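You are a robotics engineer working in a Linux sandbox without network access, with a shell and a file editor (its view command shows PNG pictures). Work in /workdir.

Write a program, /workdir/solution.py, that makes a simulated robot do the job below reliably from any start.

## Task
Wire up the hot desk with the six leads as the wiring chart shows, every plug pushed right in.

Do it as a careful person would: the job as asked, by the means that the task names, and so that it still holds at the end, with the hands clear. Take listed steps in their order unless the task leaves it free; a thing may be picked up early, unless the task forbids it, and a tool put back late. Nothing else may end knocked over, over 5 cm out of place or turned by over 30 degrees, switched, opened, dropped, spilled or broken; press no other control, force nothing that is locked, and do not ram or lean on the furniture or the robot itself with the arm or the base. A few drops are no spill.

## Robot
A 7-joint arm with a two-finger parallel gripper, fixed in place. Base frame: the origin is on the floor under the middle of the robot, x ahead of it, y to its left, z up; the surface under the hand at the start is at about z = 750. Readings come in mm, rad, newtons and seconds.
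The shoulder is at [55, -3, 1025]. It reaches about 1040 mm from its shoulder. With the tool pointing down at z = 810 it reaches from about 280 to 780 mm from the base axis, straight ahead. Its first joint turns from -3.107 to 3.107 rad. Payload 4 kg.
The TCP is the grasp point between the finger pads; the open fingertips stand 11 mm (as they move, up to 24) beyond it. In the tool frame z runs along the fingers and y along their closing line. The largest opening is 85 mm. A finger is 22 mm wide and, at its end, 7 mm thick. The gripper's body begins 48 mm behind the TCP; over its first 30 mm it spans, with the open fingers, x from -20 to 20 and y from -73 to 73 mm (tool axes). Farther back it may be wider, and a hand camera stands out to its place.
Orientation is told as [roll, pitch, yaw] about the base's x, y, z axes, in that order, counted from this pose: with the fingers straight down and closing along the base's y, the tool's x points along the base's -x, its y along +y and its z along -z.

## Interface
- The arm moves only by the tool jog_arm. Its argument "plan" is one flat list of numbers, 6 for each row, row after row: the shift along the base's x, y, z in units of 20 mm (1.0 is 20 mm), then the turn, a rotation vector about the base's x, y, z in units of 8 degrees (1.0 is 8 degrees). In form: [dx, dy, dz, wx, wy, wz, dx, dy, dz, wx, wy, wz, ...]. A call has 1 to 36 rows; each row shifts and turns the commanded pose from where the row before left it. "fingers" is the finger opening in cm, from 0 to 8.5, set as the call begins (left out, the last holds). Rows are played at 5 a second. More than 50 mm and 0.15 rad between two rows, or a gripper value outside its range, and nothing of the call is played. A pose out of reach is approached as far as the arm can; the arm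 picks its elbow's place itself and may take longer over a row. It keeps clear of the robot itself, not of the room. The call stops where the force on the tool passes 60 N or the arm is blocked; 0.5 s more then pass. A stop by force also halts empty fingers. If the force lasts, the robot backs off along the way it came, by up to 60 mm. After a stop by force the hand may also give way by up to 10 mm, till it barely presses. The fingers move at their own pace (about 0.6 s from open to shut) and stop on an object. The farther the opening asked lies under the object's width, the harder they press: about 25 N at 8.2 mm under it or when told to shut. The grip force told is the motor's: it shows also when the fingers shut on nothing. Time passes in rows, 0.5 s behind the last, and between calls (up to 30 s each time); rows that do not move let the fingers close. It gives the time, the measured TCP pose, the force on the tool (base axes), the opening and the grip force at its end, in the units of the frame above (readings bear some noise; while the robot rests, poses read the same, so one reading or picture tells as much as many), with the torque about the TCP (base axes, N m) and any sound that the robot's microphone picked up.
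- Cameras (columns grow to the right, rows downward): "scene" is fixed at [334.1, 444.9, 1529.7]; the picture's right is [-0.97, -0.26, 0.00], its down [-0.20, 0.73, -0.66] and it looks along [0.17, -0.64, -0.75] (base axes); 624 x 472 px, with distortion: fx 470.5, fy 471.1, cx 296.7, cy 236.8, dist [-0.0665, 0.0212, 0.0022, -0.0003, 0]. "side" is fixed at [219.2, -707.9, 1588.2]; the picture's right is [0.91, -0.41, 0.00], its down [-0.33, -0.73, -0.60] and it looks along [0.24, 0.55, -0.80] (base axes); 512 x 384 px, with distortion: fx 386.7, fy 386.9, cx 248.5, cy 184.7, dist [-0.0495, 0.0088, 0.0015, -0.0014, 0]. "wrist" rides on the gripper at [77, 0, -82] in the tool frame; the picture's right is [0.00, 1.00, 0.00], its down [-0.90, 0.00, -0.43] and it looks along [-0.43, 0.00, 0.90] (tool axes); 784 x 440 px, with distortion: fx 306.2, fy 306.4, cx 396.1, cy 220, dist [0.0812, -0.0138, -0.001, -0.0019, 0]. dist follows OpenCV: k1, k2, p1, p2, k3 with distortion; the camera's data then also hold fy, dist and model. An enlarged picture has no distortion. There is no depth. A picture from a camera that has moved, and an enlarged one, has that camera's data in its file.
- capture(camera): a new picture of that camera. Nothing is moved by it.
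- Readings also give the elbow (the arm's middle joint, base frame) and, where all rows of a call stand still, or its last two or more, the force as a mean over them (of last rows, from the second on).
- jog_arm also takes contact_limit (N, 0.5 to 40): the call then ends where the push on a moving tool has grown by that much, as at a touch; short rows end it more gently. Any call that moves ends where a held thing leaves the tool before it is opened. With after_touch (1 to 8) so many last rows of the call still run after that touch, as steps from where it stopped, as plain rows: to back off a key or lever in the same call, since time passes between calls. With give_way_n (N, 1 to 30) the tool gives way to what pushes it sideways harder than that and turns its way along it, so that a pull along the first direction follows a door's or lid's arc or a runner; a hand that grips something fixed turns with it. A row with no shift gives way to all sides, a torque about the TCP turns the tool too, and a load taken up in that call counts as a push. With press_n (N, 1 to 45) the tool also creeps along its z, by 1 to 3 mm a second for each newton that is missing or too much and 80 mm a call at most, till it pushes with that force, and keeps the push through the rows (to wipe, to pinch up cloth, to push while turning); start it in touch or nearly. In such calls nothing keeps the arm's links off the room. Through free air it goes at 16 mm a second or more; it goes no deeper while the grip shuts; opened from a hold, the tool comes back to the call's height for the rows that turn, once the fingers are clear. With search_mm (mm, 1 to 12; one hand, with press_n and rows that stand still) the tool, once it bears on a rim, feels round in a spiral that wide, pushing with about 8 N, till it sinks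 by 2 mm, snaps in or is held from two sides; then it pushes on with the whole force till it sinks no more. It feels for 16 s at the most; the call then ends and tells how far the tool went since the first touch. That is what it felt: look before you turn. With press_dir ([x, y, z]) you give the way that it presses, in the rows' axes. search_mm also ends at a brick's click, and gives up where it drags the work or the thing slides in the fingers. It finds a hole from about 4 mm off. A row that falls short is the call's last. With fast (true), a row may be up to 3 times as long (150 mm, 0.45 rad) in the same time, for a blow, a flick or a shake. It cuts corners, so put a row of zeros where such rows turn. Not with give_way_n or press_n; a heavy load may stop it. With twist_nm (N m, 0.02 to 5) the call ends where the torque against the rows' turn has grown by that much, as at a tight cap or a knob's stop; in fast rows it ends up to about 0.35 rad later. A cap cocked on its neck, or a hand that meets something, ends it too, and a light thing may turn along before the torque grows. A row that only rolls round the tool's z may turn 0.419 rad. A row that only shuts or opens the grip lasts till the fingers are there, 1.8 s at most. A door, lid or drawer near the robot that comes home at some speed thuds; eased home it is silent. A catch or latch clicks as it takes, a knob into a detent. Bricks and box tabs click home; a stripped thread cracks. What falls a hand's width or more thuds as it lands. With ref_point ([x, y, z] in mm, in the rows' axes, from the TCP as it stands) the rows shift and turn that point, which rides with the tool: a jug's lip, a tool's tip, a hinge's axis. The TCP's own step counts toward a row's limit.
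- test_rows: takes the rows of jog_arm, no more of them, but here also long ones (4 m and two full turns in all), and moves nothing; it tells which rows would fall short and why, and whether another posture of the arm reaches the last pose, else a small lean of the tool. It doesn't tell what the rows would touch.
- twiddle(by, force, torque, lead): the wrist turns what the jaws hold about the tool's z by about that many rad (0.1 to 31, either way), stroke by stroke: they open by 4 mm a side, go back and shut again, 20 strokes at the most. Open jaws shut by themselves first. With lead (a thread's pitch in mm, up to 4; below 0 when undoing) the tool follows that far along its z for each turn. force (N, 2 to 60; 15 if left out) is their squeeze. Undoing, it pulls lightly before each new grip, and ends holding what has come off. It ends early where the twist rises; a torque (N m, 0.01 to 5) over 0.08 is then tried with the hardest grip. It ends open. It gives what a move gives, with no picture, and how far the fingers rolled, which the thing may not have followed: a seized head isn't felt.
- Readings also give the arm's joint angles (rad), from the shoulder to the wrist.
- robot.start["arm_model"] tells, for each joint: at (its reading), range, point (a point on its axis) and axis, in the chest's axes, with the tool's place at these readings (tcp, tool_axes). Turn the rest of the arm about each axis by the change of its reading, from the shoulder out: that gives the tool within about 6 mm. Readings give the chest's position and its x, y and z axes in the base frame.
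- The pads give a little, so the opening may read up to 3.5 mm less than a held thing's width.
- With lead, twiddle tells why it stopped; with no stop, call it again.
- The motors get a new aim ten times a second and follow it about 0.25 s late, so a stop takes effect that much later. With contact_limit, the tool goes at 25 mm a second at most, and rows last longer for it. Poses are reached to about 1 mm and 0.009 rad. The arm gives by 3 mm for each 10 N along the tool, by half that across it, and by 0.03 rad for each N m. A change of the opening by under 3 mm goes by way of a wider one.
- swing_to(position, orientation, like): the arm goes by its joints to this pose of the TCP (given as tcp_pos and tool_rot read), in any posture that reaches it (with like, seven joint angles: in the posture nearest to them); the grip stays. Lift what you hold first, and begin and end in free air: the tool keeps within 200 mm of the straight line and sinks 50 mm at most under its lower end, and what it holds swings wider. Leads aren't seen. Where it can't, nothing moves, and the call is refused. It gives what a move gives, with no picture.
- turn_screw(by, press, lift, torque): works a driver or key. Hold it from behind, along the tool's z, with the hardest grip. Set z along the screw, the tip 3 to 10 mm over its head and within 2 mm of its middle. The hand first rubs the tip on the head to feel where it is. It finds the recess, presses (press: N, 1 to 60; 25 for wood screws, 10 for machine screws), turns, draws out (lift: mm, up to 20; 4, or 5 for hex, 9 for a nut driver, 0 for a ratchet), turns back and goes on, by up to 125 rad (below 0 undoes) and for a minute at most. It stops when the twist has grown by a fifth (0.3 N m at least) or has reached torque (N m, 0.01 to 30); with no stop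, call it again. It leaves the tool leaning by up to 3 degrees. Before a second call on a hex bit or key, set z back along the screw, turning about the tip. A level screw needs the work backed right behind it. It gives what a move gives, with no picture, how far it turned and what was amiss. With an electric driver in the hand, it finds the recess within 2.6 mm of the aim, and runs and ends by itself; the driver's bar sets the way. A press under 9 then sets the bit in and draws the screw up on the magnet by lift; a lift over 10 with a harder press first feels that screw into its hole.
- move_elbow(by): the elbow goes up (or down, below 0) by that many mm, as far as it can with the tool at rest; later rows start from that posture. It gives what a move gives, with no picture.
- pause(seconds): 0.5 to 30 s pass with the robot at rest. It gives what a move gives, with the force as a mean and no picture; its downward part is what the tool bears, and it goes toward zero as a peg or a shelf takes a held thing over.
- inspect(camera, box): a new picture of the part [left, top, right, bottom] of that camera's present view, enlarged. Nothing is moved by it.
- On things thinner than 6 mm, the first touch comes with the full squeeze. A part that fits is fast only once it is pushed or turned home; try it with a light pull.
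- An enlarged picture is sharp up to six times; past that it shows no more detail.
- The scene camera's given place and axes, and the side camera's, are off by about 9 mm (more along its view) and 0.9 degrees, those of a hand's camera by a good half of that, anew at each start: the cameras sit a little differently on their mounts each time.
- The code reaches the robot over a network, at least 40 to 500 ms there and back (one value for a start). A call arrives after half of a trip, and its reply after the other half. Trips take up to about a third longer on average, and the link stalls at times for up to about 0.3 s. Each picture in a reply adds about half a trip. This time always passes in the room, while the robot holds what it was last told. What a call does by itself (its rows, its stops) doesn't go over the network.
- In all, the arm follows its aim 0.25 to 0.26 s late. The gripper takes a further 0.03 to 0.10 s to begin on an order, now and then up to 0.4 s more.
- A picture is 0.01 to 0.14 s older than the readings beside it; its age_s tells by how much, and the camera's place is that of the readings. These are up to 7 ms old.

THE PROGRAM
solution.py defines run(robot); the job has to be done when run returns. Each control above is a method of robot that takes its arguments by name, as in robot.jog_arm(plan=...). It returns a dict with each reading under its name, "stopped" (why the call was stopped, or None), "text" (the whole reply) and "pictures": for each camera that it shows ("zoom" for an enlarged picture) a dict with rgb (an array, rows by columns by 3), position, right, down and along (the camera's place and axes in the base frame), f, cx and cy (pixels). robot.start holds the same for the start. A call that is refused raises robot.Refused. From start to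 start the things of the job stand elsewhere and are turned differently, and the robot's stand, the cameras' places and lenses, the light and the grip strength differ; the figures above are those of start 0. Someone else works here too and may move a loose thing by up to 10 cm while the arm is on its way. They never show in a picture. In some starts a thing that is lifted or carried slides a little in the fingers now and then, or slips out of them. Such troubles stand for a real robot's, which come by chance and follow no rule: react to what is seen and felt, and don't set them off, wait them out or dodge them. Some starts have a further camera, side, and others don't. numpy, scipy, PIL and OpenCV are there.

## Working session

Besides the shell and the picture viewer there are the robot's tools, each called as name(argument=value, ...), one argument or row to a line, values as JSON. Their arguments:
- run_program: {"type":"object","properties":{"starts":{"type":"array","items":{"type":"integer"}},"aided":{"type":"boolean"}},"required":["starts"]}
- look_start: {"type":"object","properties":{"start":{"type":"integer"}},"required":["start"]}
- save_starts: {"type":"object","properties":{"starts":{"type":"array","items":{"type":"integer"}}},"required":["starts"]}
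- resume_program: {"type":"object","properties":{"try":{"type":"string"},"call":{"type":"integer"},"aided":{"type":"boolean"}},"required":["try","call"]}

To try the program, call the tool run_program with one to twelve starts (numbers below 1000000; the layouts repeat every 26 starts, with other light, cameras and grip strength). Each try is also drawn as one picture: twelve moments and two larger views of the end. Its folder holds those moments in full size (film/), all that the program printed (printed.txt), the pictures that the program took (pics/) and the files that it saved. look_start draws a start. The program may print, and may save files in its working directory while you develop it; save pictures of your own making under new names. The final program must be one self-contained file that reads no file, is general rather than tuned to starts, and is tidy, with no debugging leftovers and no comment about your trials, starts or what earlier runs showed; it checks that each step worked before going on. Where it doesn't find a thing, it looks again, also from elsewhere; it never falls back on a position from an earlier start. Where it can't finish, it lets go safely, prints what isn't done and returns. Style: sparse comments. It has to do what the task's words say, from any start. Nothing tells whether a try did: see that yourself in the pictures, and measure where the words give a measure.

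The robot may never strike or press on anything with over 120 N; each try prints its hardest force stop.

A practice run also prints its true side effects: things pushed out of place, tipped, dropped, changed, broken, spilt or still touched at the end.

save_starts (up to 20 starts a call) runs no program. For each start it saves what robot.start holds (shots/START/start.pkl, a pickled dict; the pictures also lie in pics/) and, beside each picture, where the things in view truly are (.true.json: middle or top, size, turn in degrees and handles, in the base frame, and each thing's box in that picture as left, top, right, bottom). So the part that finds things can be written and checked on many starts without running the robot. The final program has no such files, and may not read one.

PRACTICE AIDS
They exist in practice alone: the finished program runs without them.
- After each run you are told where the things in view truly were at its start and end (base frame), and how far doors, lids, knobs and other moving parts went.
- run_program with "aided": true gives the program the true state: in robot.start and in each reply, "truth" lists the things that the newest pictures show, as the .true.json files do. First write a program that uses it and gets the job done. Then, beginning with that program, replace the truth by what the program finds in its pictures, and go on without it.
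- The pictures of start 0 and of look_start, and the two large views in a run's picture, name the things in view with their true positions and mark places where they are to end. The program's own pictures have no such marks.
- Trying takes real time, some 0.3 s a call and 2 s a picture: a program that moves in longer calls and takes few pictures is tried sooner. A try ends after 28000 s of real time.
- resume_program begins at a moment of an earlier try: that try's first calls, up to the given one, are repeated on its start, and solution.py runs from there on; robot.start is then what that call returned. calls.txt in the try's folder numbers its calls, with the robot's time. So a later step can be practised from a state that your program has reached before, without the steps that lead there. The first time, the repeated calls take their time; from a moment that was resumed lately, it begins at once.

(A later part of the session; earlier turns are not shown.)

run_program(
  starts=[258073,780036,224575,631517,591642,556976,518327,975386,900951,752100,350288,481522],
)

```text
start 258073: the program ran to its end; ended at 701 s after 317 calls; force stops 0; side effects: none; picture: runs/049_start258073/film.png
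truly, at the start (base frame, mm): black lead middle [269.0, 426.0, 752.0]; black plug middle [368.0, 508.0, 756.0], turned -65.0 degrees; black plug middle [395.0, 450.0, 756.0], turned -65.0 degrees; blue lead middle [376.0, 152.0, 753.0]; blue plug middle [434.0, 268.0, 756.0], turned -41.0 degrees; blue plug middle [483.0, 226.0, 756.0], turned -41.0 degrees; yellow lead middle [145.0, 561.0, 753.0]; yellow plug middle [229.0, 660.0, 756.0], turned -54.0 degrees; yellow plug middle [266.0, 608.0, 756.0], turned -54.0 degrees; white lead middle [620.0, 75.0, 752.0]; white plug middle [720.0, 155.0, 755.0], turned -66.0 degrees; white plug middle [746.0, 96.0, 755.0], turned -66.0 degrees; green lead middle [491.0, 204.0, 754.0]; green plug middle [463.0, 335.0, 755.0], turned -13.0 degrees; green plug middle [526.0, 321.0, 755.0], turned -13.0 degrees; red lead middle [538.0, 149.0, 753.0]
truly, at the end (base frame, mm): black lead middle [351.0, 388.0, 768.0]; black plug middle [420.0, 489.0, 792.0], turned -45.0 degrees; black plug middle [472.0, 437.0, 792.0], turned -45.0 degrees; blue lead middle [240.0, 503.0, 772.0]; blue plug middle [264.0, 647.0, 792.0], turned -45.0 degrees; blue plug middle [384.0, 527.0, 792.0], turned -45.0 degrees; yellow lead middle [336.0, 432.0, 775.0]; yellow plug middle [307.0, 604.0, 792.0], turned -45.0 degrees; yellow plug middle [508.0, 403.0, 792.0], turned -45.0 degrees; white lead middle [525.0, 218.0, 770.0]; white plug middle [542.0, 366.0, 791.0], turned -45.0 degrees; white plug middle [665.0, 244.0, 792.0], turned -45.0 degrees; green lead middle [567.0, 181.0, 770.0]; green plug middle [580.0, 333.0, 792.0], turned -45.0 degrees; green plug middle [723.0, 189.0, 792.0], turned -45.0 degrees; red lead middle [627.0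, 132.0, 772.0]
All twelve plugs are in and were pressed home.

start 780036: the program ran to its end; ended at 723 s after 307 calls; force stops 0; side effects: none; picture: runs/049_start780036/film.png
truly, at the start (base frame, mm): black lead middle [403.0, -53.0, 752.0]; black plug middle [515.0, 11.0, 756.0], turned -74.0 degrees; black plug middle [529.0, -43.0, 756.0], turned -73.0 degrees; blue lead middle [432.0, -75.0, 756.0]; blue plug middle [558.0, -99.0, 757.0], turned -113.0 degrees; blue plug middle [537.0, -151.0, 756.0], turned -112.0 degrees; yellow lead middle [397.0, 266.0, 753.0]; yellow plug middle [527.0, 267.0, 756.0], turned -104.0 degrees; yellow plug middle [512.0, 205.0, 756.0], turned -104.0 degrees; white lead middle [312.0, -443.0, 752.0]; white plug middle [438.0, -465.0, 755.0], turned -114.0 degrees; white plug middle [412.0, -523.0, 755.0], turned -114.0 degrees; green lead middle [439.0, -222.0, 752.0]; green plug middle [567.0, -199.0, 755.0], turned -94.0 degrees; green plug middle [563.0, -263.0, 755.0], turned -94.0 degrees; red lead middle [384.0, -300.0, 753.0]
truly, at the end (base frame, mm): black lead middle [471.0, -38.0, 769.0]; black plug middle [593.0, -1.0, 792.0], turned -90.0 degrees; black plug middle [593.0, -75.0, 792.0], turned -90.0 degrees; blue lead middle [475.0, 135.0, 772.0]; blue plug middle [595.0, 220.0, 792.0], turned -90.0 degrees; blue plug middle [594.0, 51.0, 792.0], turned -90.0 degrees; yellow lead middle [492.0, 18.0, 778.0]; yellow plug middle [595.0, 160.0, 792.0], turned -90.0 degrees; yellow plug middle [594.0, -125.0, 792.0], turned -90.0 degrees; white lead middle [475.0, -261.0, 772.0]; white plug middle [592.0, -175.0, 792.0], turned -90.0 degrees; white plug middle [593.0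, -348.0, 792.0], turned -90.0 degrees; green lead middle [479.0, -328.0, 771.0]; green plug middle [595.0, -225.0, 792.0], turned -90.0 degrees; green plug middle [595.0, -428.0, 792.0], turned -89.0 degrees; red lead middle [486.0, -400.0, 772.0]
All twelve plugs are in and were pressed home.

start 224575: the program ran to its end; ended at 651 s after 315 calls; force stops 0; side effects: none; picture: runs/049_start224575/film.png
truly, at the start (base frame, mm): black lead middle [340.0, 296.0, 752.0]; black plug middle [379.0, 416.0, 756.0], turned -28.0 degrees; black plug middle [435.0, 386.0, 756.0], turned -35.0 degrees; blue lead middle [383.0, 202.0, 754.0]; blue plug middle [458.0, 311.0, 756.0], turned -47.0 degrees; blue plug middle [496.0, 260.0, 756.0], turned -48.0 degrees; yellow lead middle [100.0, 606.0, 753.0]; yellow plug middle [218.0, 659.0, 756.0], turned -80.0 degrees; yellow plug middle [229.0, 596.0, 756.0], turned -80.0 degrees; white lead middle [559.0, -79.0, 751.0]; white plug middle [596.0, 44.0, 755.0], turned -31.0 degrees; white plug middle [651.0, 11.0, 755.0], turned -31.0 degrees; green lead middle [460.0, 246.0, 752.0]; green plug middle [555.0, 335.0, 755.0], turned -61.0 degrees; green plug middle [587.0, 279.0, 755.0], turned -61.0 degrees; red lead middle [568.0, 87.0, 753.0]
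truly, at the end (base frame, mm): black lead middle [353.0, 384.0, 767.0]; black plug middle [420.0, 489.0, 791.0], turned -45.0 degrees; black plug middle [472.0, 437.0, 791.0], turned -45.0 degrees; blue lead middle [240.0, 503.0, 772.0]; blue plug middle [264.0, 647.0, 792.0], turned -45.0 degrees; blue plug middle [384.0, 527.0, 792.0], turned -45.0 degrees; yellow lead middle [336.0, 432.0, 775.0]; yellow plug middle [307.0, 604.0, 792.0], turned -45.0 degrees; yellow plug middle [509.0, 403.0, 792.0], turned -45.0 degrees; white lead middle [520.0, 223.0, 772.0]; white plug middle [543.0, 366.0, 792.0], turned -45.0 degrees; white plug middle [665.0, 244.0, 792.0], turned -45.0 degrees; green lead middle [611.0, 162.0, 771.0]; green plug middle [580.0, 332.0, 792.0], turned -45.0 degrees; green plug middle [723.0, 189.0, 792.0], turned -44.0 degrees; red lead middle [624.0, 135.0, 771.0]
All twelve plugs are in and were pressed home.

start 631517: the program ran to its end; ended at 856 s after 415 calls; force stops 0; side effects: none; picture: runs/049_start631517/film.png
truly, at the start (base frame, mm): black lead middle [333.0, 15.0, 752.0]; black plug middle [458.0, -14.0, 756.0], turned -117.0 degrees; black plug middle [429.0, -71.0, 756.0], turned -117.0 degrees; blue lead middle [378.0, -194.0, 753.0]; blue plug middle [501.0, -153.0, 756.0], turned -86.0 degrees; blue plug middle [506.0, -217.0, 756.0], turned -86.0 degrees; yellow lead middle [430.0, 89.0, 753.0]; yellow plug middle [560.0, 96.0, 756.0], turned -101.0 degrees; yellow plug middle [547.0, 33.0, 756.0], turned -101.0 degrees; white lead middle [422.0, -645.0, 752.0]; white plug middle [504.0, -546.0, 755.0], turned -54.0 degrees; white plug middle [541.0, -597.0, 755.0], turned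 -54.0 degrees; green lead middle [353.0, -303.0, 752.0]; green plug middle [476.0, -258.0, 755.0], turned -84.0 degrees; green plug middle [483.0, -322.0, 755.0], turned -84.0 degrees; red lead middle [360.0, -439.0, 753.0]
truly, at the end (base frame, mm): black lead middle [492.0, -89.0, 768.0]; black plug middle [593.0, -101.0, 792.0], turned -90.0 degrees; black plug middle [593.0, -175.0, 792.0], turned -90.0 degrees; blue lead middle [476.0, 30.0, 771.0]; blue plug middle [595.0, 120.0, 792.0], turned -90.0 degrees; blue plug middle [595.0, -49.0, 792.0], turned -90.0 degrees; yellow lead middle [493.0, -82.0, 777.0]; yellow plug middle [595.0, 60.0, 792.0], turned -90.0 degrees; yellow plug middle [594.0, -225.0, 792.0], turned -90.0 degrees; white lead middle [476.0, -365.0, 771.0]; white plug middle [593.0, -275.0, 792.0], turned -90.0 degrees; white plug middle [593.0, -448.0, 792.0], turned -90.0 degrees; green lead middle [479.0, -423.0, 769.0]; green plug middle [595.0, -325.0, 792.0], turned -90.0 degrees; green plug middle [595.0, -528.0, 792.0], turned -89.0 degrees; red lead middle [486.0, -500.0, 772.0]
All twelve plugs are in and were pressed home.

start 591642: the program ran to its end; ended at 754 s after 330 calls; force stops 0; side effects: none; picture: runs/049_start591642/film.png
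truly, at the start (base frame, mm): black lead middle [312.0, 393.0, 756.0]; black plug middle [395.0, 488.0, 756.0], turned -56.0 degrees; black plug middle [431.0, 435.0, 756.0], turned -56.0 degrees; blue lead middle [368.0, 213.0, 753.0]; blue plug middle [450.0, 313.0, 756.0], turned -54.0 degrees; blue plug middle [488.0, 262.0, 756.0], turned -54.0 degrees; yellow lead middle [209.0, 290.0, 753.0]; yellow plug middle [206.0, 420.0, 756.0], turned -13.0 degrees; yellow plug middle [268.0, 405.0, 756.0], turned -13.0 degrees; white lead middle [655.0, -77.0, 752.0]; white plug middle [737.0, 23.0, 755.0], turned -54.0 degrees; white plug middle [774.0, -29.0, 755.0], turned -54.0 degrees; green lead middle [479.0, 149.0, 752.0]; green plug middle [564.0, 248.0, 755.0], turned -55.0 degrees; green plug middle [601.0, 196.0, 755.0], turned -55.0 degrees; red lead middle [577.0, 19.0, 753.0]
truly, at the end (base frame, mm): black lead middle [421.0, 327.0, 765.0]; black plug middle [490.0, 418.0, 791.0], turned -46.0 degrees; black plug middle [543.0, 366.0, 792.0], turned -45.0 degrees; blue lead middle [313.0, 431.0, 771.0]; blue plug middle [335.0, 576.0, 792.0], turned -45.0 degrees; blue plug middle [455.0, 457.0, 792.0], turned -45.0 degrees; yellow lead middle [407.0, 361.0, 777.0]; yellow plug middle [378.0, 534.0, 792.0], turned -45.0 degrees; yellow plug middle [579.0, 332.0, 792.0], turned -45.0 degrees; white lead middle [599.0, 146.0, 770.0]; white plug middle [613.0, 295.0, 792.0], turned -45.0 degrees; white plug middle [736.0, 173.0, 792.0], turned -45.0 degrees; green lead middle [638.0, 111.0, 771.0]; green plug middle [650.0, 262.0, 792.0], turned -45.0 degrees; green plug middle [794.0, 118.0, 792.0], turned -45.0 degrees; red lead middle [697.0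, 61.0, 772.0]
All twelve plugs are in and were pressed home.

start 556976: the program ran to its end; ended at 827 s after 425 calls; force stops 0; side effects: none; picture: runs/049_start556976/film.png
truly, at the start (base frame, mm): black lead middle [223.0, 470.0, 753.0]; black plug middle [317.0, 555.0, 756.0], turned -67.0 degrees; black plug middle [343.0, 496.0, 756.0], turned -67.0 degrees; blue lead middle [284.0, 288.0, 753.0]; blue plug middle [389.0, 363.0, 756.0], turned -69.0 degrees; blue plug middle [413.0, 304.0, 756.0], turned -69.0 degrees; yellow lead middle [156.0, 342.0, 753.0]; yellow plug middle [145.0, 472.0, 756.0], turned -9.0 degrees; yellow plug middle [208.0, 461.0, 756.0], turned -9.0 degrees; white lead middle [589.0, 4.0, 752.0]; white plug middle [649.0, 118.0, 755.0], turned -42.0 degrees; white plug middle [696.0, 75.0, 755.0], turned -42.0 degrees; green lead middle [415.0, 225.0, 752.0]; green plug middle [530.0, 288.0, 755.0], turned -75.0 degrees; green plug middle [546.0, 226.0, 755.0], turned -75.0 degrees; red lead middle [579.0, 120.0, 753.0]
truly, at the end (base frame, mm): black lead middle [343.0, 417.0, 768.0]; black plug middle [420.0, 489.0, 793.0], turned -45.0 degrees; black plug middle [472.0, 437.0, 792.0], turned -46.0 degrees; blue lead middle [244.0, 500.0, 771.0]; blue plug middle [265.0, 647.0, 792.0], turned -45.0 degrees; blue plug middle [384.0, 527.0, 792.0], turned -45.0 degrees; yellow lead middle [335.0, 432.0, 777.0]; yellow plug middle [307.0, 604.0, 792.0], turned -45.0 degrees; yellow plug middle [509.0, 403.0, 792.0], turned -45.0 degrees; white lead middle [517.0, 227.0, 770.0]; white plug middle [543.0, 366.0, 792.0], turned -45.0 degrees; white plug middle [665.0, 243.0, 792.0], turned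 -45.0 degrees; green lead middle [596.0, 165.0, 770.0]; green plug middle [580.0, 332.0, 792.0], turned -45.0 degrees; green plug middle [723.0, 189.0, 792.0], turned -45.0 degrees; red lead middle [623.0, 137.0, 772.0]
All twelve plugs are in and were pressed home.

start 518327: the program ran to its end; ended at 1822 s after 882 calls; force stops 0; side effects: none; picture: runs/049_start518327/film.png
truly, at the start (base frame, mm): black lead middle [295.0, -117.0, 752.0]; black plug middle [390.0, -203.0, 756.0], turned -146.0 degrees; black plug middle [337.0, -238.0, 756.0], turned -146.0 degrees; blue lead middle [215.0, -272.0, 753.0]; blue plug middle [339.0, -309.0, 756.0], turned -121.0 degrees; blue plug middle [306.0, -364.0, 756.0], turned -121.0 degrees; yellow lead middle [358.0, -154.0, 754.0]; yellow plug middle [467.0, -224.0, 756.0], turned -137.0 degrees; yellow plug middle [420.0, -268.0, 756.0], turned -137.0 degrees; white lead middle [-149.0, -544.0, 752.0]; white plug middle [-25.0, -579.0, 755.0], turned -120.0 degrees; white plug middle [-57.0, -634.0, 755.0], turned -120.0 degrees; green lead middle [130.0, -400.0, 752.0]; green plug middle [261.0, -404.0, 755.0], turned -106.0 degrees; green plug middle [243.0, -466.0, 755.0], turned -106.0 degrees; red lead middle [76.0, -473.0, 754.0]
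truly, at the end (base frame, mm): black lead middle [351.0, -302.0, 783.0]; black plug middle [419.0, -349.0, 792.0], turned -135.0 degrees; black plug middle [366.0, -401.0, 792.0], turned -135.0 degrees; blue lead middle [424.0, -184.0, 771.0]; blue plug middle [576.0, -194.0, 792.0], turned -135.0 degrees; blue plug middle [456.0, -314.0, 792.0], turned -135.0 degrees; yellow lead middle [369.0, -262.0, 773.0]; yellow plug middle [534.0, -236.0, 792.0], turned -135.0 degrees; yellow plug middle [332.0, -438.0, 792.0], turned -135.0 degrees; white lead middle [152.0, -450.0, 771.0]; white plug middle [295.0, -472.0, 792.0], turned -135.0 degrees; white plug middle [173.0, -594.0, 792.0], turned -135.0 degrees; green lead middle [107.0, -499.0, 771.0]; green plug middle [262.0, -509.0, 792.0], turned -135.0 degrees; green plug middle [118.0, -653.0, 792.0], turned -135.0 degrees; red lead middle [61.0, -556.0, 772.0]
All twelve plugs are in and were pressed home.

start 975386: the program ran to its end; ended at 897 s after 400 calls; force stops 0; side effects: none; picture: runs/049_start975386/film.png
truly, at the start (base frame, mm): black lead middle [186.0, 519.0, 752.0]; black plug middle [269.0, 617.0, 756.0], turned -55.0 degrees; black plug middle [306.0, 565.0, 756.0], turned -55.0 degrees; blue lead middle [263.0, 356.0, 753.0]; blue plug middle [337.0, 462.0, 756.0], turned -49.0 degrees; blue plug middle [379.0, 413.0, 756.0], turned -49.0 degrees; yellow lead middle [90.0, 509.0, 754.0]; yellow plug middle [190.0, 600.0, 756.0], turned -60.0 degrees; yellow plug middle [212.0, 538.0, 756.0], turned -59.0 degrees; white lead middle [562.0, 0.0, 752.0]; white plug middle [583.0, 126.0, 755.0], turned -24.0 degrees; white plug middle [642.0, 101.0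, 755.0], turned -24.0 degrees; green lead middle [406.0, 238.0, 752.0]; green plug middle [484.0, 343.0, 755.0], turned -50.0 degrees; green plug middle [524.0, 294.0, 755.0], turned -50.0 degrees; red lead middle [562.0, 146.0, 753.0]
truly, at the end (base frame, mm): black lead middle [310.0, 437.0, 770.0]; black plug middle [384.0, 524.0, 793.0], turned -45.0 degrees; black plug middle [437.0, 472.0, 792.0], turned -45.0 degrees; blue lead middle [206.0, 537.0, 771.0]; blue plug middle [229.0, 682.0, 792.0], turned -45.0 degrees; blue plug middle [348.0, 563.0, 792.0], turned -45.0 degrees; yellow lead middle [300.0, 468.0, 775.0]; yellow plug middle [271.0, 640.0, 792.0], turned -45.0 degrees; yellow plug middle [473.0, 438.0, 792.0], turned -45.0 degrees; white lead middle [483.0, 261.0, 770.0]; white plug middle [507.0, 401.0, 792.0], turned -45.0 degrees; white plug middle [630.0, 279.0, 792.0], turned -45.0 degrees; green lead middle [547.0, 211.0, 765.0]; green plug middle [544.0, 368.0, 792.0], turned -45.0 degrees; green plug middle [688.0, 224.0, 792.0], turned -45.0 degrees; red lead middle [586.0, 184.0, 774.0]
All twelve plugs are in and were pressed home.

start 900951: the program ran to its end; ended at 641 s after 321 calls; force stops 0; side effects: none; picture: runs/049_start900951/film.png
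truly, at the start (base frame, mm): black lead middle [331.0, 377.0, 754.0]; black plug middle [369.0, 498.0, 756.0], turned -33.0 degrees; black plug middle [422.0, 463.0, 756.0], turned -33.0 degrees; blue lead middle [348.0, 229.0, 753.0]; blue plug middle [359.0, 359.0, 756.0], turned -19.0 degrees; blue plug middle [419.0, 338.0, 756.0], turned -19.0 degrees; yellow lead middle [235.0, 451.0, 753.0]; yellow plug middle [244.0, 580.0, 756.0], turned -18.0 degrees; yellow plug middle [304.0, 560.0, 756.0], turned -18.0 degrees; white lead middle [617.0, 87.0, 752.0]; white plug middle [735.0, 139.0, 755.0], turned -82.0 degrees; white plug middle [743.0, 75.0, 755.0], turned -80.0 degrees; green lead middle [428.0, 252.0, 752.0]; green plug middle [491.0, 373.0, 755.0], turned -67.0 degrees; green plug middle [516.0, 314.0, 755.0], turned -67.0 degrees; red lead middle [560.0, 100.0, 754.0]
truly, at the end (base frame, mm): black lead middle [357.0, 433.0, 777.0]; black plug middle [420.0, 489.0, 792.0], turned -45.0 degrees; black plug middle [472.0, 437.0, 791.0], turned -45.0 degrees; blue lead middle [242.0, 501.0, 772.0]; blue plug middle [264.0, 647.0, 792.0], turned -45.0 degrees; blue plug middle [384.0, 527.0, 792.0], turned -45.0 degrees; yellow lead middle [336.0, 435.0, 774.0]; yellow plug middle [307.0, 604.0, 792.0], turned -45.0 degrees; yellow plug middle [508.0, 403.0, 792.0], turned -46.0 degrees; white lead middle [526.0, 218.0, 771.0]; white plug middle [543.0, 366.0, 792.0], turned -45.0 degrees; white plug middle [665.0, 244.0, 792.0], turned -45.0 degrees; green lead middle [580.0, 171.0, 770.0]; green plug middle [580.0, 333.0, 792.0], turned -45.0 degrees; green plug middle [723.0, 189.0, 792.0], turned -45.0 degrees; red lead middle [627.0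, 132.0, 772.0]
All twelve plugs are in and were pressed home.

start 752100: the program ran to its end; ended at 735 s after 342 calls; force stops 0; side effects: none; picture: runs/049_start752100/film.png
truly, at the start (base frame, mm): black lead middle [221.0, 256.0, 751.0]; black plug middle [285.0, 368.0, 756.0], turned -44.0 degrees; black plug middle [330.0, 323.0, 756.0], turned -44.0 degrees; blue lead middle [397.0, 266.0, 753.0]; blue plug middle [484.0, 362.0, 756.0], turned -56.0 degrees; blue plug middle [520.0, 309.0, 756.0], turned -56.0 degrees; yellow lead middle [97.0, 376.0, 752.0]; yellow plug middle [170.0, 484.0, 756.0], turned -48.0 degrees; yellow plug middle [212.0, 436.0, 756.0], turned -48.0 degrees; white lead middle [629.0, -40.0, 752.0]; white plug middle [699.0, 68.0, 755.0], turned -47.0 degrees; white plug middle [742.0, 21.0, 755.0], turned -47.0 degrees; green lead middle [521.0, 134.0, 752.0]; green plug middle [554.0, 260.0, 755.0], turned -28.0 degrees; green plug middle [610.0, 229.0, 755.0], turned -32.0 degrees; red lead middle [564.0, 83.0, 754.0]
truly, at the end (base frame, mm): black lead middle [398.0, 338.0, 768.0]; black plug middle [455.0, 454.0, 791.0], turned -45.0 degrees; black plug middle [507.0, 401.0, 791.0], turned -45.0 degrees; blue lead middle [276.0, 467.0, 771.0]; blue plug middle [300.0, 611.0, 792.0], turned -45.0 degrees; blue plug middle [419.0, 492.0, 792.0], turned -45.0 degrees; yellow lead middle [371.0, 397.0, 777.0]; yellow plug middle [342.0, 569.0, 792.0], turned -45.0 degrees; yellow plug middle [544.0, 367.0, 792.0], turned -45.0 degrees; white lead middle [563.0, 182.0, 771.0]; white plug middle [578.0, 330.0, 792.0], turned -45.0 degrees; white plug middle [701.0, 208.0, 792.0],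 turned -45.0 degrees; green lead middle [604.0, 144.0, 770.0]; green plug middle [615.0, 297.0, 792.0], turned -45.0 degrees; green plug middle [759.0, 153.0, 792.0], turned -45.0 degrees; red lead middle [664.0, 94.0, 772.0]
All twelve plugs are in and were pressed home.

start 350288: the program ran to its end; ended at 726 s after 353 calls; force stops 0; side effects: none; picture: runs/049_start350288/film.png
truly, at the start (base frame, mm): black lead middle [261.0, 21.0, 752.0]; black plug middle [385.0, -15.0, 756.0], turned -121.0 degrees; black plug middle [352.0, -70.0, 756.0], turned -121.0 degrees; blue lead middle [377.0, -127.0, 753.0]; blue plug middle [497.0, -76.0, 756.0], turned -81.0 degrees; blue plug middle [507.0, -139.0, 756.0], turned -81.0 degrees; yellow lead middle [252.0, 195.0, 753.0]; yellow plug middle [381.0, 210.0, 756.0], turned -98.0 degrees; yellow plug middle [372.0, 147.0, 756.0], turned -98.0 degrees; white lead middle [298.0, -562.0, 752.0]; white plug middle [358.0, -443.0, 755.0], turned -36.0 degrees; white plug middle [418.0, -510.0, 755.0], turned -54.0 degrees; green lead middle [311.0, -262.0, 752.0]; green plug middle [435.0, -220.0, 755.0], turned -85.0 degrees; green plug middle [440.0, -284.0, 755.0], turned -85.0 degrees; red lead middle [381.0, -437.0, 754.0]
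truly, at the end (base frame, mm): black lead middle [431.0, 0.0, 771.0]; black plug middle [543.0, -1.0, 792.0], turned -91.0 degrees; black plug middle [543.0, -75.0, 792.0], turned -90.0 degrees; blue lead middle [427.0, 123.0, 771.0]; blue plug middle [545.0, 220.0, 792.0], turned -90.0 degrees; blue plug middle [545.0, 51.0, 792.0], turned -90.0 degrees; yellow lead middle [443.0, 18.0, 777.0]; yellow plug middle [544.0, 160.0, 792.0], turned -90.0 degrees; yellow plug middle [545.0, -125.0, 792.0], turned -90.0 degrees; white lead middle [448.0, -304.0, 775.0]; white plug middle [542.0, -175.0, 792.0], turned -90.0 degrees; white plug middle [542.0, -348.0, 792.0], turned -90.0 degrees; green lead middle [448.0, -368.0, 770.0]; green plug middle [545.0, -225.0, 792.0], turned -90.0 degrees; green plug middle [545.0, -428.0, 792.0], turned -89.0 degrees; red lead middle [455.0, -399.0, 781.0]
All twelve plugs are in and were pressed home.

start 481522: the program ran to its end; ended at 740 s after 340 calls; force stops 0; side effects: none; picture: runs/049_start481522/film.png
truly, at the start (base frame, mm): black lead middle [180.0, 461.0, 752.0]; black plug middle [245.0, 577.0, 756.0], turned -71.0 degrees; black plug middle [266.0, 517.0, 756.0], turned -71.0 degrees; blue lead middle [268.0, 339.0, 753.0]; blue plug middle [340.0, 447.0, 756.0], turned -48.0 degrees; blue plug middle [383.0, 399.0, 756.0], turned -48.0 degrees; yellow lead middle [96.0, 422.0, 753.0]; yellow plug middle [99.0, 552.0, 756.0], turned -16.0 degrees; yellow plug middle [161.0, 535.0, 756.0], turned -16.0 degrees; white lead middle [571.0, -15.0, 752.0]; white plug middle [615.0, 106.0, 755.0], turned -34.0 degrees; white plug middle [667.0, 69.0, 755.0], turned -34.0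 degrees; green lead middle [419.0, 222.0, 752.0]; green plug middle [419.0, 353.0, 755.0], turned -14.0 degrees; green plug middle [481.0, 337.0, 755.0], turned -14.0 degrees; red lead middle [477.0, 112.0, 753.0]
truly, at the end (base frame, mm): black lead middle [362.0, 393.0, 769.0]; black plug middle [384.0, 525.0, 792.0], turned -45.0 degrees; black plug middle [437.0, 472.0, 791.0], turned -45.0 degrees; blue lead middle [205.0, 538.0, 771.0]; blue plug middle [229.0, 682.0, 792.0], turned -45.0 degrees; blue plug middle [349.0, 563.0, 792.0], turned -45.0 degrees; yellow lead middle [300.0, 467.0, 777.0]; yellow plug middle [272.0, 640.0, 792.0], turned -45.0 degrees; yellow plug middle [473.0, 438.0, 792.0], turned -45.0 degrees; white lead middle [485.0, 258.0, 772.0]; white plug middle [507.0, 401.0, 792.0], turned -45.0 degrees; white plug middle [630.0, 279.0, 792.0], turned -45.0 degrees; green lead middle [535.0, 213.0, 770.0]; green plug middle [544.0, 368.0, 792.0], turned -45.0 degrees; green plug middle [688.0, 224.0, 792.0], turned -45.0 degrees; red lead middle [591.0, 167.0, 772.0]
All twelve plugs are in and were pressed home.
```

```bash
cd /workdir && cat runs/049_start518327/printed.txt; ls runs/049_start518327; wc -l runs/049_start518327/calls.txt; head -30 runs/049_start518327/calls.txt | cut -c1-200; ls runs/049_start518327/pics | wc -l; ls src; grep -n "^def \|^class \|    def " solution.py
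```

```text
All twelve plugs are in and were pressed home.
calls.txt
film
film.png
pics
printed.txt
solution.py
882 runs/049_start518327/calls.txt
1 15.5 s swing_to
2 17.0 s jog_arm
3 17.2 s capture
4 19.2 s jog_arm
5 19.4 s capture
6 21.3 s jog_arm
7 21.5 s capture
8 23.6 s jog_arm
9 23.8 s capture
10 30.4 s jog_arm
11 30.5 s capture
12 33.3 s jog_arm
13 33.5 s capture
14 35.9 s jog_arm
15 36.1 s capture
16 38.5 s jog_arm
17 38.7 s capture
18 41.6 s jog_arm
19 41.8 s capture
20 44.4 s jog_arm
21 44.6 s capture
22 50.2 s jog_arm
23 50.4 s capture
24 52.4 s jog_arm
25 52.6 s capture
26 54.5 s jog_arm
27 54.7 s capture
28 56.9 s jog_arm
29 57.0 s capture
30 64.6 s jog_arm
482
a_head.py
b_rail.py
c_leads.py
d_hand.py
m_arm.py
n_plan.py
p_job.py
z_common.py
z_dev.py
z_exp.py
z_exp2.py
z_loc.py
z_refuse.py
z_res.py
z_res2.py
53:def turn(yaw=0.0, pitch=0.0, roll=0.0):
58:def hand(yaw, lean):
63:def heading(yaw):
67:def wrap(angle):
71:def rotvec(matrix):
75:def rotation(vector):
79:def grid(xs, ys, zs):
83:class Frame:
86:    def __init__(self, x=0.0, y=0.0, z=DESK_Z, yaw=0.0):
89:    def from_base(self, point):
92:    def to_base(self, point):
96:class View:
99:    def __init__(self, picture, frame, mount=np.zeros(6)):
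108:    def project(self, points):
121:    def sees(self, points, margin=0):
125:    def sample(self, image, points):
131:    def grey(self):
135:def plane(corner, across, down, shape):
151:def lightness(view):
157:def find_rail(pictures):
169:    def best_at(yaw):
182:def socket_stencil(kind, on_white, cell):
193:def socket_place(name):
197:def peak_offset(before, at, after):
201:def socket_match(view, name, reach, cell):
213:def spot_socket(view, name, reach, cell):
225:def match_socket_row(pictures, frame, reach=60):
241:def calibrate(pictures, frame):
248:    def views_of(state):
251:    def misses(state):
256:    def residuals(state):
278:def desk_colour(view):
294:def tints(ratio):
311:def plug_stencil(kind, yaw, cell, slant=(0, 0)):
319:    def patch(x0, x1, y0, y1):
331:def block(xs, ys, zs, spacing):
335:def plug_parts(plug):
343:def covers(plug, points, length, width):
348:class TopView:
352:    def __init__(self, view):
361:    def cast(self, points):
367:    def sees(self, point):
370:    def rays(self, colour):
376:    def erase(self, colours, points):
382:class Survey:
385:    def __init__(self, views):
389:    def shown(self, colour, points, covered=True):
401:    def cloud(self, colour):
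407:    def on_plan(self, colour, spots):
416:    def trace(self, plug, length):
433:    def refine(self, plug):
453:    def judge(self, rough):
465:    def plugs(self, colour, count):
489:    def recall(self, plug):
495:    def far_end(self, plug):
504:    def lying_on(self, plug):
516:    def filled(self, name, sag):
521:    def cords(self, plugs):
542:def hand_parts(opening):
551:def hand_points(opening):
556:def clears_fixtures(place, axes, opening):
563:def clears_points(points, place, axes, opening):
570:def pinch_pose(place, yaw, lean):
577:def tilted(place, axes, pivot, angle):
583:def grasp_pose(plug, lean, back=0):
587:def room(points, half_sizes):
593:def finger_room(points, place, axes, opening):
598:class Hold:
601:    def __init__(self, plug, place, axes):
607:    def tool_pose(self, centre, yaw=0.0):
611:    def plug_centre(self, place, axes):
617:class Arm:
620:    def __init__(self, robot):
630:    def base_pose(self):
634:    def pose(self):
638:    def aimed(self):
641:    def in_posture(self):
646:    def stretch(self, place, axes):
650:    def reaches(self, place, axes):
653:    def can_follow(self, poses):
659:    def follow(self, poses, step=48.0, wait=0, rest=0, fingers=None, **options):
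679:    def move(self, place, axes=None, **options):
682:    def settle(self, place, axes):
692:    def shift(self, by, **options):
695:    def grip(self, opening):
698:    def correct(self, place, axes, **options):
703:    def swing(self, place, axes, like):
709:    def slide_frame(self, left):
714:    def picture(self, camera="wrist"):
728:def seat(name):
733:def seated_parts(name, cord):
740:def approach(hold, name):
747:def carry_path(plug, hold, name, aside=None):
754:def loop_of(colour):
760:def hindrance(colour, plug):
772:class DistanceMap:
775:    def __init__(self, points):
782:    def __call__(self, spots):
786:    def plug_room(self, kind, centres, yaws):
793:class Desk:
796:    def __init__(self, survey, arm, wired, tried, last_seen):
814:    def completed(self, survey, colour, plugs, earlier):
819:        def gap(old):
833:    def empty(self, colour):
836:    def all_found(self, colour):
839:    def others(self, plug):
855:    def fits(self, place, axes, opening):
861:    def poses(self, plug, name, backs=(0,)):
873:    def nose_room(plug, points):
878:    def way_in(self, plug, raised, place, axes):
890:    def grasp(self, plug, name, slack):
914:    def blocks(self, plug):
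920:    def order(self):
934:    def pairs(self, colour):
944:    def handles(self, plug, points, slack):
964:    def pull(self, plug, name, slack, tried):
1009:    def resting_places(self, plug, name):
1019:def follow_cord(plug, spot, slackness, shifts, spins, steps):
1049:class Job:
1052:    def __init__(self, robot):
1060:    def take_posture(self):
1077:    def travel(self, place, axes, **options):
1089:    def picture_from(self, x, y, z):
1101:    def sweep(self, x, z, ys):
1105:    def sight_rail(self, pictures):
1117:    def socket_pictures(self, attempt):
1127:    def locate_rail(self):
1141:    def survey(self, kind):
1148:    def take(self, grip):
1168:    def holds(self, width):
1171:    def let_go(self, opening):
1180:    def drag(self, pull, limit):
1188:    def push(self, way, limit):
1194:    def enter(self, hold, name):
1210:    def rock(self, name):
1223:    def learn_offset(self, hold, name):
1229:    def take_in_socket(self, name, out=0, sags=()):
1247:    def press_again(self, name):
1257:    def lay_down(self, desk, plug, hold, name):
1268:    def draw_out(self, name, out=0):
1276:    def refit(self, desk, name):
1288:    def bring_home(self, desk, plug, hold, name, path):
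1309:    def plug_in(self, desk, plug, grip, name):
1317:    def draw_free(self, desk, name, side, limit):
1333:    def try_freeing(self, desk, colour):
1343:    def try_plugging(self, desk, colour, slack):
1356:    def try_dragging(self, desk, colour, slack):
1365:    def work_on(self, desk, colour, slack):
1372:    def advance(self, desk, order):
1379:    def press_all(self):
1383:    def wire(self):
1405:    def set_down(self):
1413:    def report(self):
1423:def run(robot):
```

View /workdir/runs/049_start518327/film.png

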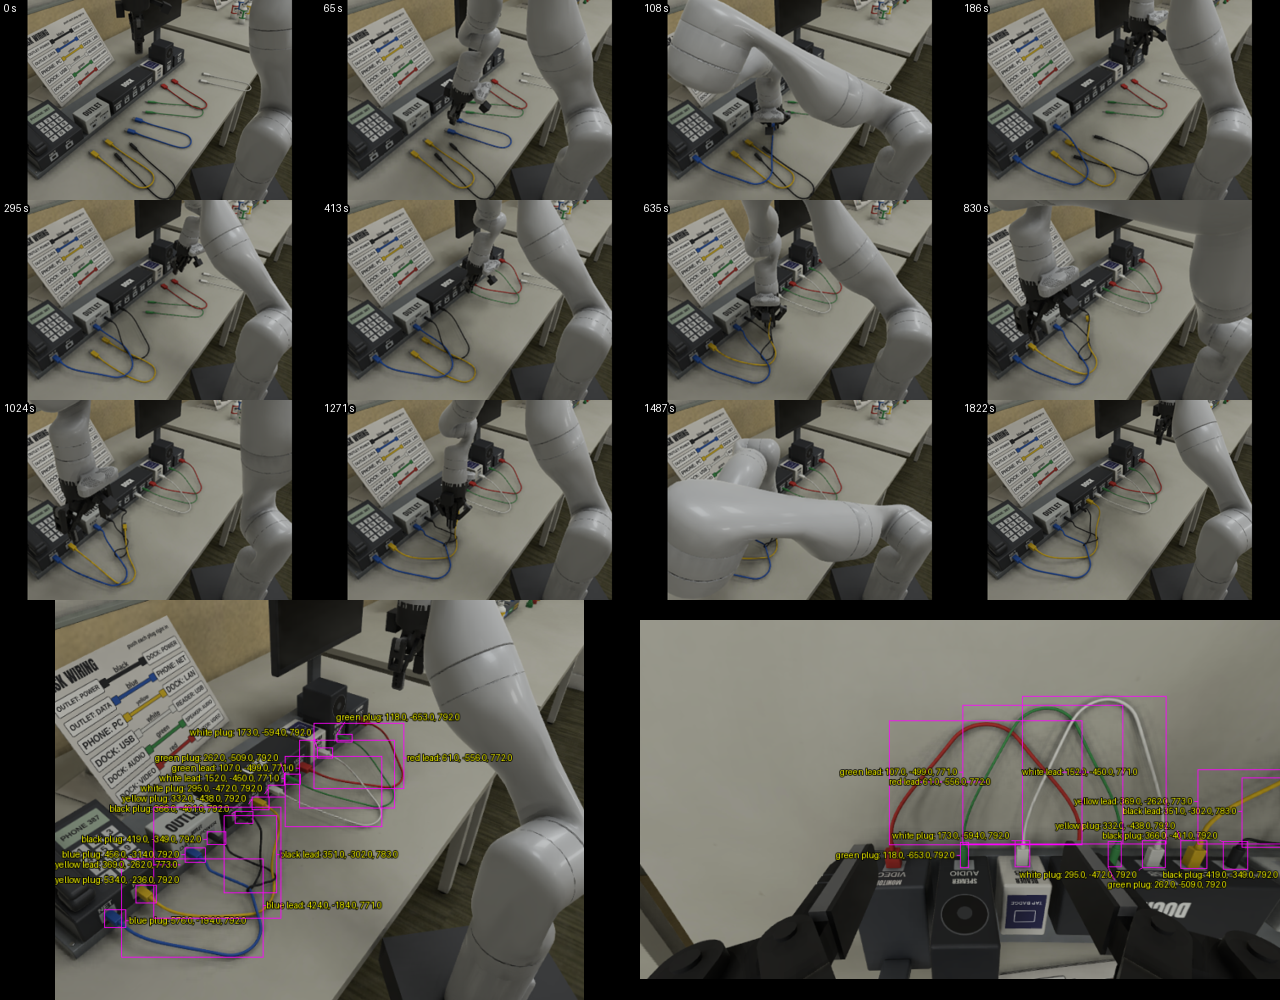

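```bash
cd /workdir && sed -n 1049,1433p solution.py
```

```text
class Job:
    """Looks, takes one step and looks again, until every plug has snapped into its socket."""

    def __init__(self, robot):
        self.robot, self.arm = robot, Arm(robot)
        self.wired, self.unchecked, self.held_at = set(), set(SOCKETS), {}
        self.snaps = self.high_landings = 0
        self.setbacks = {colour: 0 for colour in CHART}
        self.pulled = {colour: [] for colour in CHART}
        self.last_seen = {colour: [] for colour in CHART}

    def take_posture(self):
        """Swings to the posture of the arm that serves the whole rail."""
        arm = self.arm
        shoulder = arm.frame.from_base(arm.shoulder)
        for distance in (470, 510, 440):
            place = np.array([-170, shoulder[1] - np.sqrt(max(distance ** 2 - (shoulder[0] + 170) ** 2, 1e4)), 230])
            x, y, _ = arm.frame.to_base(place) - arm.shoulder
            bearing = np.arctan2(y, x)
            like = [bearing + 0.3, 0.45, 0.45, 1.6, 2.7, -1.15, 0.4 - bearing + np.radians(arm.frame.yaw)]
            try:
                arm.swing(place, hand(0, 0), [float(angle) for angle in like])
            except self.robot.Refused:
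                arm.move(place, hand(0, 0))
                continue
            if arm.in_posture():
                return

    def travel(self, place, axes, **options):
        """A move through free air. An arm that has slid into another posture is first raised and swung back."""
        arm = self.arm
        for attempt in range(3):
            if attempt == 2 or (attempt and arm.reading["stopped"]) or not arm.in_posture():
                x, y, _ = arm.pose()[0]
                arm.move([min(x, -150), y, 250])
                self.take_posture()
            if arm.correct(place, axes, **options):
                return True
        return False

    def picture_from(self, x, y, z):
        """A picture down on the desk; the wrist leans toward the shoulder where the arm is too short."""
        arm = self.arm
        shoulder = arm.frame.from_base(arm.shoulder)
        place, side = np.array([max(x, shoulder[0] + 295), y, z], float), np.sign(y - shoulder[1])
        for inward, roll in itertools.product(range(0, 300, 20), range(0, 31, 5)):
            pose = place - [0, side * inward, 0], turn(roll=side * roll) @ FINGERS_DOWN
            if arm.stretch(*pose) < 700:
                break
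        self.travel(*pose, rest=1, fingers=85)
        return arm.picture()

    def sweep(self, x, z, ys):
        """Pictures from a row of places along the rail, beginning at the nearer end."""
        return [self.picture_from(x, y, z) for y in (ys if self.arm.pose()[0][1] > 50 else ys[::-1])]

    def sight_rail(self, pictures):
        """Finds the rail roughly; whether looks from high over it bear that out, so that the hand may come down."""
        arm = self.arm
        arm.frame = find_rail(pictures)
        self.take_posture()
        for _ in range(3):
            pictures = pictures + self.sweep(*OVERVIEW)
            expected, arm.frame = arm.frame, find_rail(pictures)
            if np.linalg.norm(arm.frame.origin - expected.origin) < 30 and abs(arm.frame.yaw - expected.yaw) < 3:
                return True
        return False

    def socket_pictures(self, attempt):
        arm, pictures = self.arm, []
        for x, y, z, yaw, lean in SOCKET_VIEWS:
            place = np.array([x - 12 * attempt, y + 20 * attempt, z], float)
            while place[1] < 0 and not arm.reaches(place, hand(yaw, lean)):
                place[1] += 10
            self.travel(place, hand(yaw, lean), rest=3)
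            pictures.append(arm.picture())
        return pictures

    def locate_rail(self):
        """Finds the rail roughly with all cameras, then exactly by its sockets."""
        arm, cameras = self.arm, [name for name in ("scene", "side", "wrist") if name in self.robot.start["pictures"]]
        pictures = [self.robot.start["pictures"][name] for name in cameras]
        for attempt in range(3):
            if self.sight_rail(pictures):
                frame, mount, agreeing = calibrate(self.socket_pictures(attempt), arm.frame)
                if agreeing >= 12:
                    arm.frame, arm.mount = frame, mount
                    return True
            self.travel([-190, 420 - 200 * attempt, 300], hand(0, 0))
            pictures = [arm.picture(name) for name in cameras]
        return False

    def survey(self, kind):
        """Looks over the desk, and notes which plugs have come out again."""
        views = [View(picture, self.arm.frame, self.arm.mount) for picture in self.sweep(*SURVEYS[kind])]
        desk = Desk(Survey(views), self.arm, self.wired, set(self.held_at), self.last_seen)
        self.wired, self.last_seen = desk.wired, dict(desk.plugs)
        return desk

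    def take(self, grip):
        """Brings the fingers down and closes them; False if they didn't get down or hold nothing."""
        arm, along, on_cord = self.arm, grip.axes[:, 2], grip.width < 6
        over = grip.place - along * 13 / -along[2]
        aside, opening = (0, grip.opening) if grip.aside is None else (grip.aside, 2)
        if not self.travel(grip.place + aside - along * HOVER, grip.axes, fingers=opening):
            return False
        free = arm.follow([(over + aside, grip.axes), (over, grip.axes)], step=5, wait=1, rest=1, contact_limit=4)
        if not free and np.linalg.norm(arm.pose()[0] - over) > 4:
            return False
        arm.correct(grip.place - UP * 0.8 * on_cord, grip.axes, step=3, wait=3 * (opening < grip.opening), rest=1,
                    fingers=grip.opening, contact_limit=4)
        # a finger that keeps landing on a cord may stay on it
        if arm.pose()[0][2] - grip.place[2] > (5 if on_cord or self.high_landings > 1 else 3):
            self.high_landings += 1
            return False
        self.high_landings = 0
        arm.grip(0)
        return arm.reading["opening"] > 1.2

    def holds(self, width):
        return abs(self.arm.reading["opening"] - width) < 1.2

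    def let_go(self, opening):
        """Opens the fingers and draws them straight out, then up and away from the rail."""
        arm = self.arm
        place, axes = arm.aimed()
        out = place - axes[:, 2] * max(30, 85 - place[2])
        away = np.array([min(out[0], LANE), out[1], max(out[2], 130)])
        if not arm.follow([(out, axes), (away, axes)], step=20, wait=3, fingers=opening):
            arm.move(away, axes, step=20)

    def drag(self, pull, limit):
        """Drags a plug into the open, by its body or its cord, with no more force than the limit."""
        arm = self.arm
        if self.take(pull.grip):
            lifted = arm.aimed()[0] + UP * DRAG_Z, arm.aimed()[1]
            arm.follow([lifted, (pull.place + UP * DRAG_Z, pull.axes)], step=4, rest=1, contact_limit=limit)
        self.let_go(pull.grip.opening)

    def push(self, way, limit):
        """Pushes toward the rail; whether something snapped home."""
        self.arm.sounds = ""
        self.arm.shift([way, 0, 0], step=1.5, rest=1, contact_limit=limit)
        return "snap" in self.arm.sounds

    def enter(self, hold, name):
        """Pushes a held plug into its socket from just before it; whether its tip went in."""
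        arm, tip, width = self.arm, SOCKETS[name][1].tip, SOCKETS[name][1].width
        for left, up in NUDGES:
            before = hold.tool_pose(seat(name) + [-tip - 5, left, up])
            if left or up:
                arm.correct(*before, step=8, rest=1)
            arm.settle(*before)
            if not self.holds(width):
                break
            snapped = self.push(tip + 13, 15)
            if snapped or hold.plug_centre(*arm.pose())[0] > seat(name)[0] - tip + 5.5:
                return True
            arm.correct(*before, step=6)
        return False

    def rock(self, name):
        """Lifts the sagging end of a held plug by steps, under a steady push; whether it snapped home."""
        arm, tilt = self.arm, 0
        for angle in (0, -4, -8, -12, -16, -20, -6, 4):
            place, axes = tilted(*arm.pose(), socket_place(name) + [3, 0, 0], angle - tilt)
            if arm.reaches(place, axes) and clears_fixtures(place - [3, 0, 0], axes, SOCKETS[name][1].width):
                arm.sounds, tilt = "", angle
                arm.correct(place, axes, step=4, wait=2, rest=1, press_n=19, press_dir=arm.frame.axes[:, 0].tolist())
                arm.aim = arm.base_pose()
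                if "snap" in arm.sounds or arm.reading["opening"] < 2:
                    break
        return "snap" in arm.sounds

    def learn_offset(self, hold, name):
        """Uses a seated plug to correct where the rail is thought to be."""
        self.snaps += 1
        off = hold.plug_centre(*self.arm.pose())[1] - SOCKETS[name][0]
        self.arm.slide_frame(np.clip(off, -2, 2) / min(self.snaps + 0.3, 3))

    def take_in_socket(self, name, out=0, sags=()):
        """Takes a plug in its socket as it was held on the way in, but deeper; whether the fingers hold it.

        The plug may stand out by some way, and sag by about the first of the angles that the hand has room for."""
        arm, (place, axes), width = self.arm, self.held_at[name], SOCKETS[name][1].width
        place, axes = arm.frame.from_base(place) - [3 + out, 0, 0], arm.frame.axes.T @ axes
        deeper = [tilted(place - UP * (3 + out / 4), axes, socket_place(name), sag) for sag in (*sags, 0)]
        place, axes = next(((at, turned) for at, turned in deeper if arm.reaches(at, turned)
                            and clears_fixtures(at + [4, 0, 0], turned, width + 13)), (place, axes))
        if not (self.travel(place - axes[:, 2] * 36, axes, fingers=width + 13)
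                and arm.move(place, step=5, wait=2, rest=1, contact_limit=6)):
            return False
        arm.correct(place, axes, rest=3, fingers=0)
        if arm.reading["opening"] < 2:
            self.wired.discard(name)
            del self.held_at[name]
        return self.holds(width)

    def press_again(self, name):
        """Presses a plug that went in once more; whether it is there and moves no farther."""
        arm, home = self.arm, False
        if self.take_in_socket(name):
            start = arm.pose()[0]
            snapped = self.push(10, 14)
            home = snapped or arm.pose()[0][0] - start[0] < 2.5
        self.let_go(SOCKETS[name][1].width + 9)
        return home

    def lay_down(self, desk, plug, hold, name):
        """Sets a plug that is held before its socket on a free spot, for a fresh grip."""
        arm = self.arm
        for spot in desk.resting_places(plug, name):
            path = [hold.tool_pose(np.r_[spot[:2], z]) for z in (CARRY_Z, spot[2] + 18, spot[2] + 1)]
            if arm.can_follow(path):
                arm.shift([-8, 0, CARRY_Z - hold.plug_centre(*arm.aimed())[2]])
                arm.follow(path[:2], step=16)
                arm.move(*path[2], step=4, contact_limit=5)
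                return

    def draw_out(self, name, out=0):
        """Draws a held plug, which stands out by some way, from its socket; gives the plug and how it is held."""
        plug = Plug(COLOUR[name], seat(name) - [out, 0, 0], 0.0)
        hold = Hold(plug, *self.arm.pose())
        self.wired.discard(name)
        self.arm.shift([-SOCKETS[name][1].tip - 8, 0, 0], step=3, rest=1)
        return plug, hold

    def refit(self, desk, name):
        """Works home a plug that is stuck short of it, or else draws it out and lays it down."""
        arm, kind = self.arm, SOCKETS[name][1]
        taken = self.take_in_socket(name, kind.tip - 6, (12, 6))
        if taken and self.rock(name):
            self.wired.add(name)
        elif 2 < arm.reading["opening"] < kind.width + 2:
            self.lay_down(desk, *self.draw_out(name, 3), name)
        elif self.setbacks[COLOUR[name]] > 4:
            self.held_at.pop(name, None)
        self.let_go(kind.width + 9)

    def bring_home(self, desk, plug, hold, name, path):
        """Carries a held plug along a path to its socket, pushes it home and lets go."""
        arm, width = self.arm, SOCKETS[name][1].width
        place, axes = hold.tool_pose(seat(name))
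        self.held_at[name] = arm.frame.to_base(place), arm.frame.axes @ axes
        entered = arm.follow(path, step=20, rest=1) and self.enter(hold, name)
        if entered and "snap" not in arm.sounds:
            # a plug that is wedged askew lines itself up in a loose grip
            arm.correct(*arm.pose(), rest=2, fingers=width - 0.5)
            arm.grip(0)
            self.push(13, 18)
        if entered and "snap" in arm.sounds:
            self.wired.add(name)
            self.held_at[name] = arm.base_pose()
            self.learn_offset(hold, name)
        elif not entered and arm.reading["opening"] > 2:
            self.lay_down(desk, plug, hold, name)
        self.let_go(width + 9)
        if entered and name not in self.wired:
            self.refit(desk, name)

    def plug_in(self, desk, plug, grip, name):
        """Takes a plug from the desk to its socket."""
        if self.take(grip) and self.holds(grip.width):
            hold = Hold(plug, *self.arm.pose())
            self.bring_home(desk, plug, hold, name, carry_path(plug, hold, name, grip.aside))
        else:
            self.let_go(grip.opening)

    def draw_free(self, desk, name, side, limit):
        """Unplugs a lead, pulls it to a side to free its other end, and plugs it in again."""
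        arm = self.arm
        if not self.take_in_socket(name):
            self.let_go(SOCKETS[name][1].width + 9)
            return
        plug, hold = self.draw_out(name)
        back = approach(hold, name)
        for way in range(170, 0, -40):
            far = back[0][0] + [-30, side * way, 0], back[0][1]
            if arm.can_follow([back[0], far]):
                arm.follow(back[1::-1], step=10)
                arm.follow([far], step=4, rest=1, contact_limit=limit)
                break
        self.bring_home(desk, plug, hold, name, back)

    def try_freeing(self, desk, colour):
        """Frees a lead that is drawn taut to a hidden plug."""
        for plug, name in itertools.product(desk.plugs[colour], self.wired.intersection(CHART[colour])):
            away = plug.centre - seat(name)
            if not plug.score and np.linalg.norm(away) > LEAD_SPAN - 15 and self.setbacks[colour] < 4:
                self.setbacks[colour] += 1
                self.draw_free(desk, name, -np.sign(away[1]), 4 + 2 * self.setbacks[colour])
                return True
        return False

    def try_plugging(self, desk, colour, slack):
        for plug, name in desk.pairs(colour):
            grip = desk.grasp(plug, name, slack + 2 * max(len(self.pulled[colour]) - 1, 0))
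            if grip:
                self.plug_in(desk, plug, grip, name)
                if name in self.wired:
                    self.setbacks[colour], self.pulled[colour] = 0, []
                    self.last_seen[colour] = [other for other in desk.plugs[colour] if other is not plug]
                else:
                    self.setbacks[colour] += 1
                return True
        return False

    def try_dragging(self, desk, colour, slack):
        for plug, name in desk.pairs(colour):
            pull = desk.pull(plug, name, slack, self.pulled[colour])
            if pull:
                self.pulled[colour].append(pull)
                self.drag(pull, 2.5 + np.clip(len(self.pulled[colour]) - 3, 0, 3) + 2 * (not plug.score))
                return True
        return False

    def work_on(self, desk, colour, slack):
        """Does the next thing for a lead, with a drag after every two failed tries; False if there is no way."""
        ways = [self.try_plugging, self.try_dragging]
        if self.setbacks[colour] >= 2 * (len(self.pulled[colour]) + 1):
            ways = [self.try_dragging] + [self.try_plugging] * (slack == SLACKS[-1])
        return self.try_freeing(desk, colour) or any(way(desk, colour, slack) for way in ways)

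    def advance(self, desk, order):
        """Does the next thing, for an early lead of the order if that takes little brushing; False if it can't."""
        order = sorted(order, key=lambda colour: (self.setbacks[colour] + len(self.pulled[colour])) // 4)
        ways = sorted((tier + 1.2 * (rank > 0), rank, colour, slack)
                      for tier, slack in enumerate(SLACKS) for rank, colour in enumerate(order))
        return any(self.work_on(desk, colour, slack) for _, _, colour, slack in ways)

    def press_all(self):
        names = [name for name in SOCKETS if name in self.unchecked][::1 if self.arm.pose()[0][1] > 50 else -1]
        self.unchecked = {name for name in names if not self.press_again(name)}

    def wire(self):
        """Plugs in all the leads, presses each plug once more and looks them over."""
        looks = presses = 0
        for _ in range(MOST_STEPS):
            desk = self.survey(looks % len(SURVEYS))
            if desk.lodged:
                self.setbacks[COLOUR[desk.lodged[0]]] += 1
                self.refit(desk, desk.lodged[0])
                continue
            order = desk.order()
            if not order:
                if not self.unchecked or presses == MOST_PRESSES:
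                    return
                self.press_all()
                presses += 1
            elif (desk.all_found(order[0]) or looks >= len(SURVEYS) - 1) and self.advance(desk, order):
                looks, self.unchecked = 0, set(SOCKETS)
            elif looks < 2 * len(SURVEYS):
                looks += 1
            else:
                return

    def set_down(self):
        """Lowers whatever the fingers are shut on until it touches, and lets it go."""
        arm = self.arm
        if arm.reading["grasp_force"] > 5:
            arm.aim = arm.base_pose()
            arm.shift(-UP * CARRY_Z, step=4, contact_limit=4)
            self.let_go(arm.reading["opening"] + 9)

    def report(self):
        for name in SOCKETS:
            if name not in self.wired:
                print(f"Not done: the {COLOUR[name]} lead isn't in {name}.")
            elif name in self.unchecked:
                print(f"Not checked: the {COLOUR[name]} plug in {name} may not be right in.")
        if len(self.wired) == len(SOCKETS) and not self.unchecked:
            print("All twelve plugs are in and were pressed home.")


def run(robot):
    job = Job(robot)
    try:
        if job.locate_rail():
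            job.wire()
        else:
            print("The rail with the sockets wasn't found.")
    except robot.Refused as refusal:
        print("A move was refused:", refusal)
        job.set_down()
    job.report()
```

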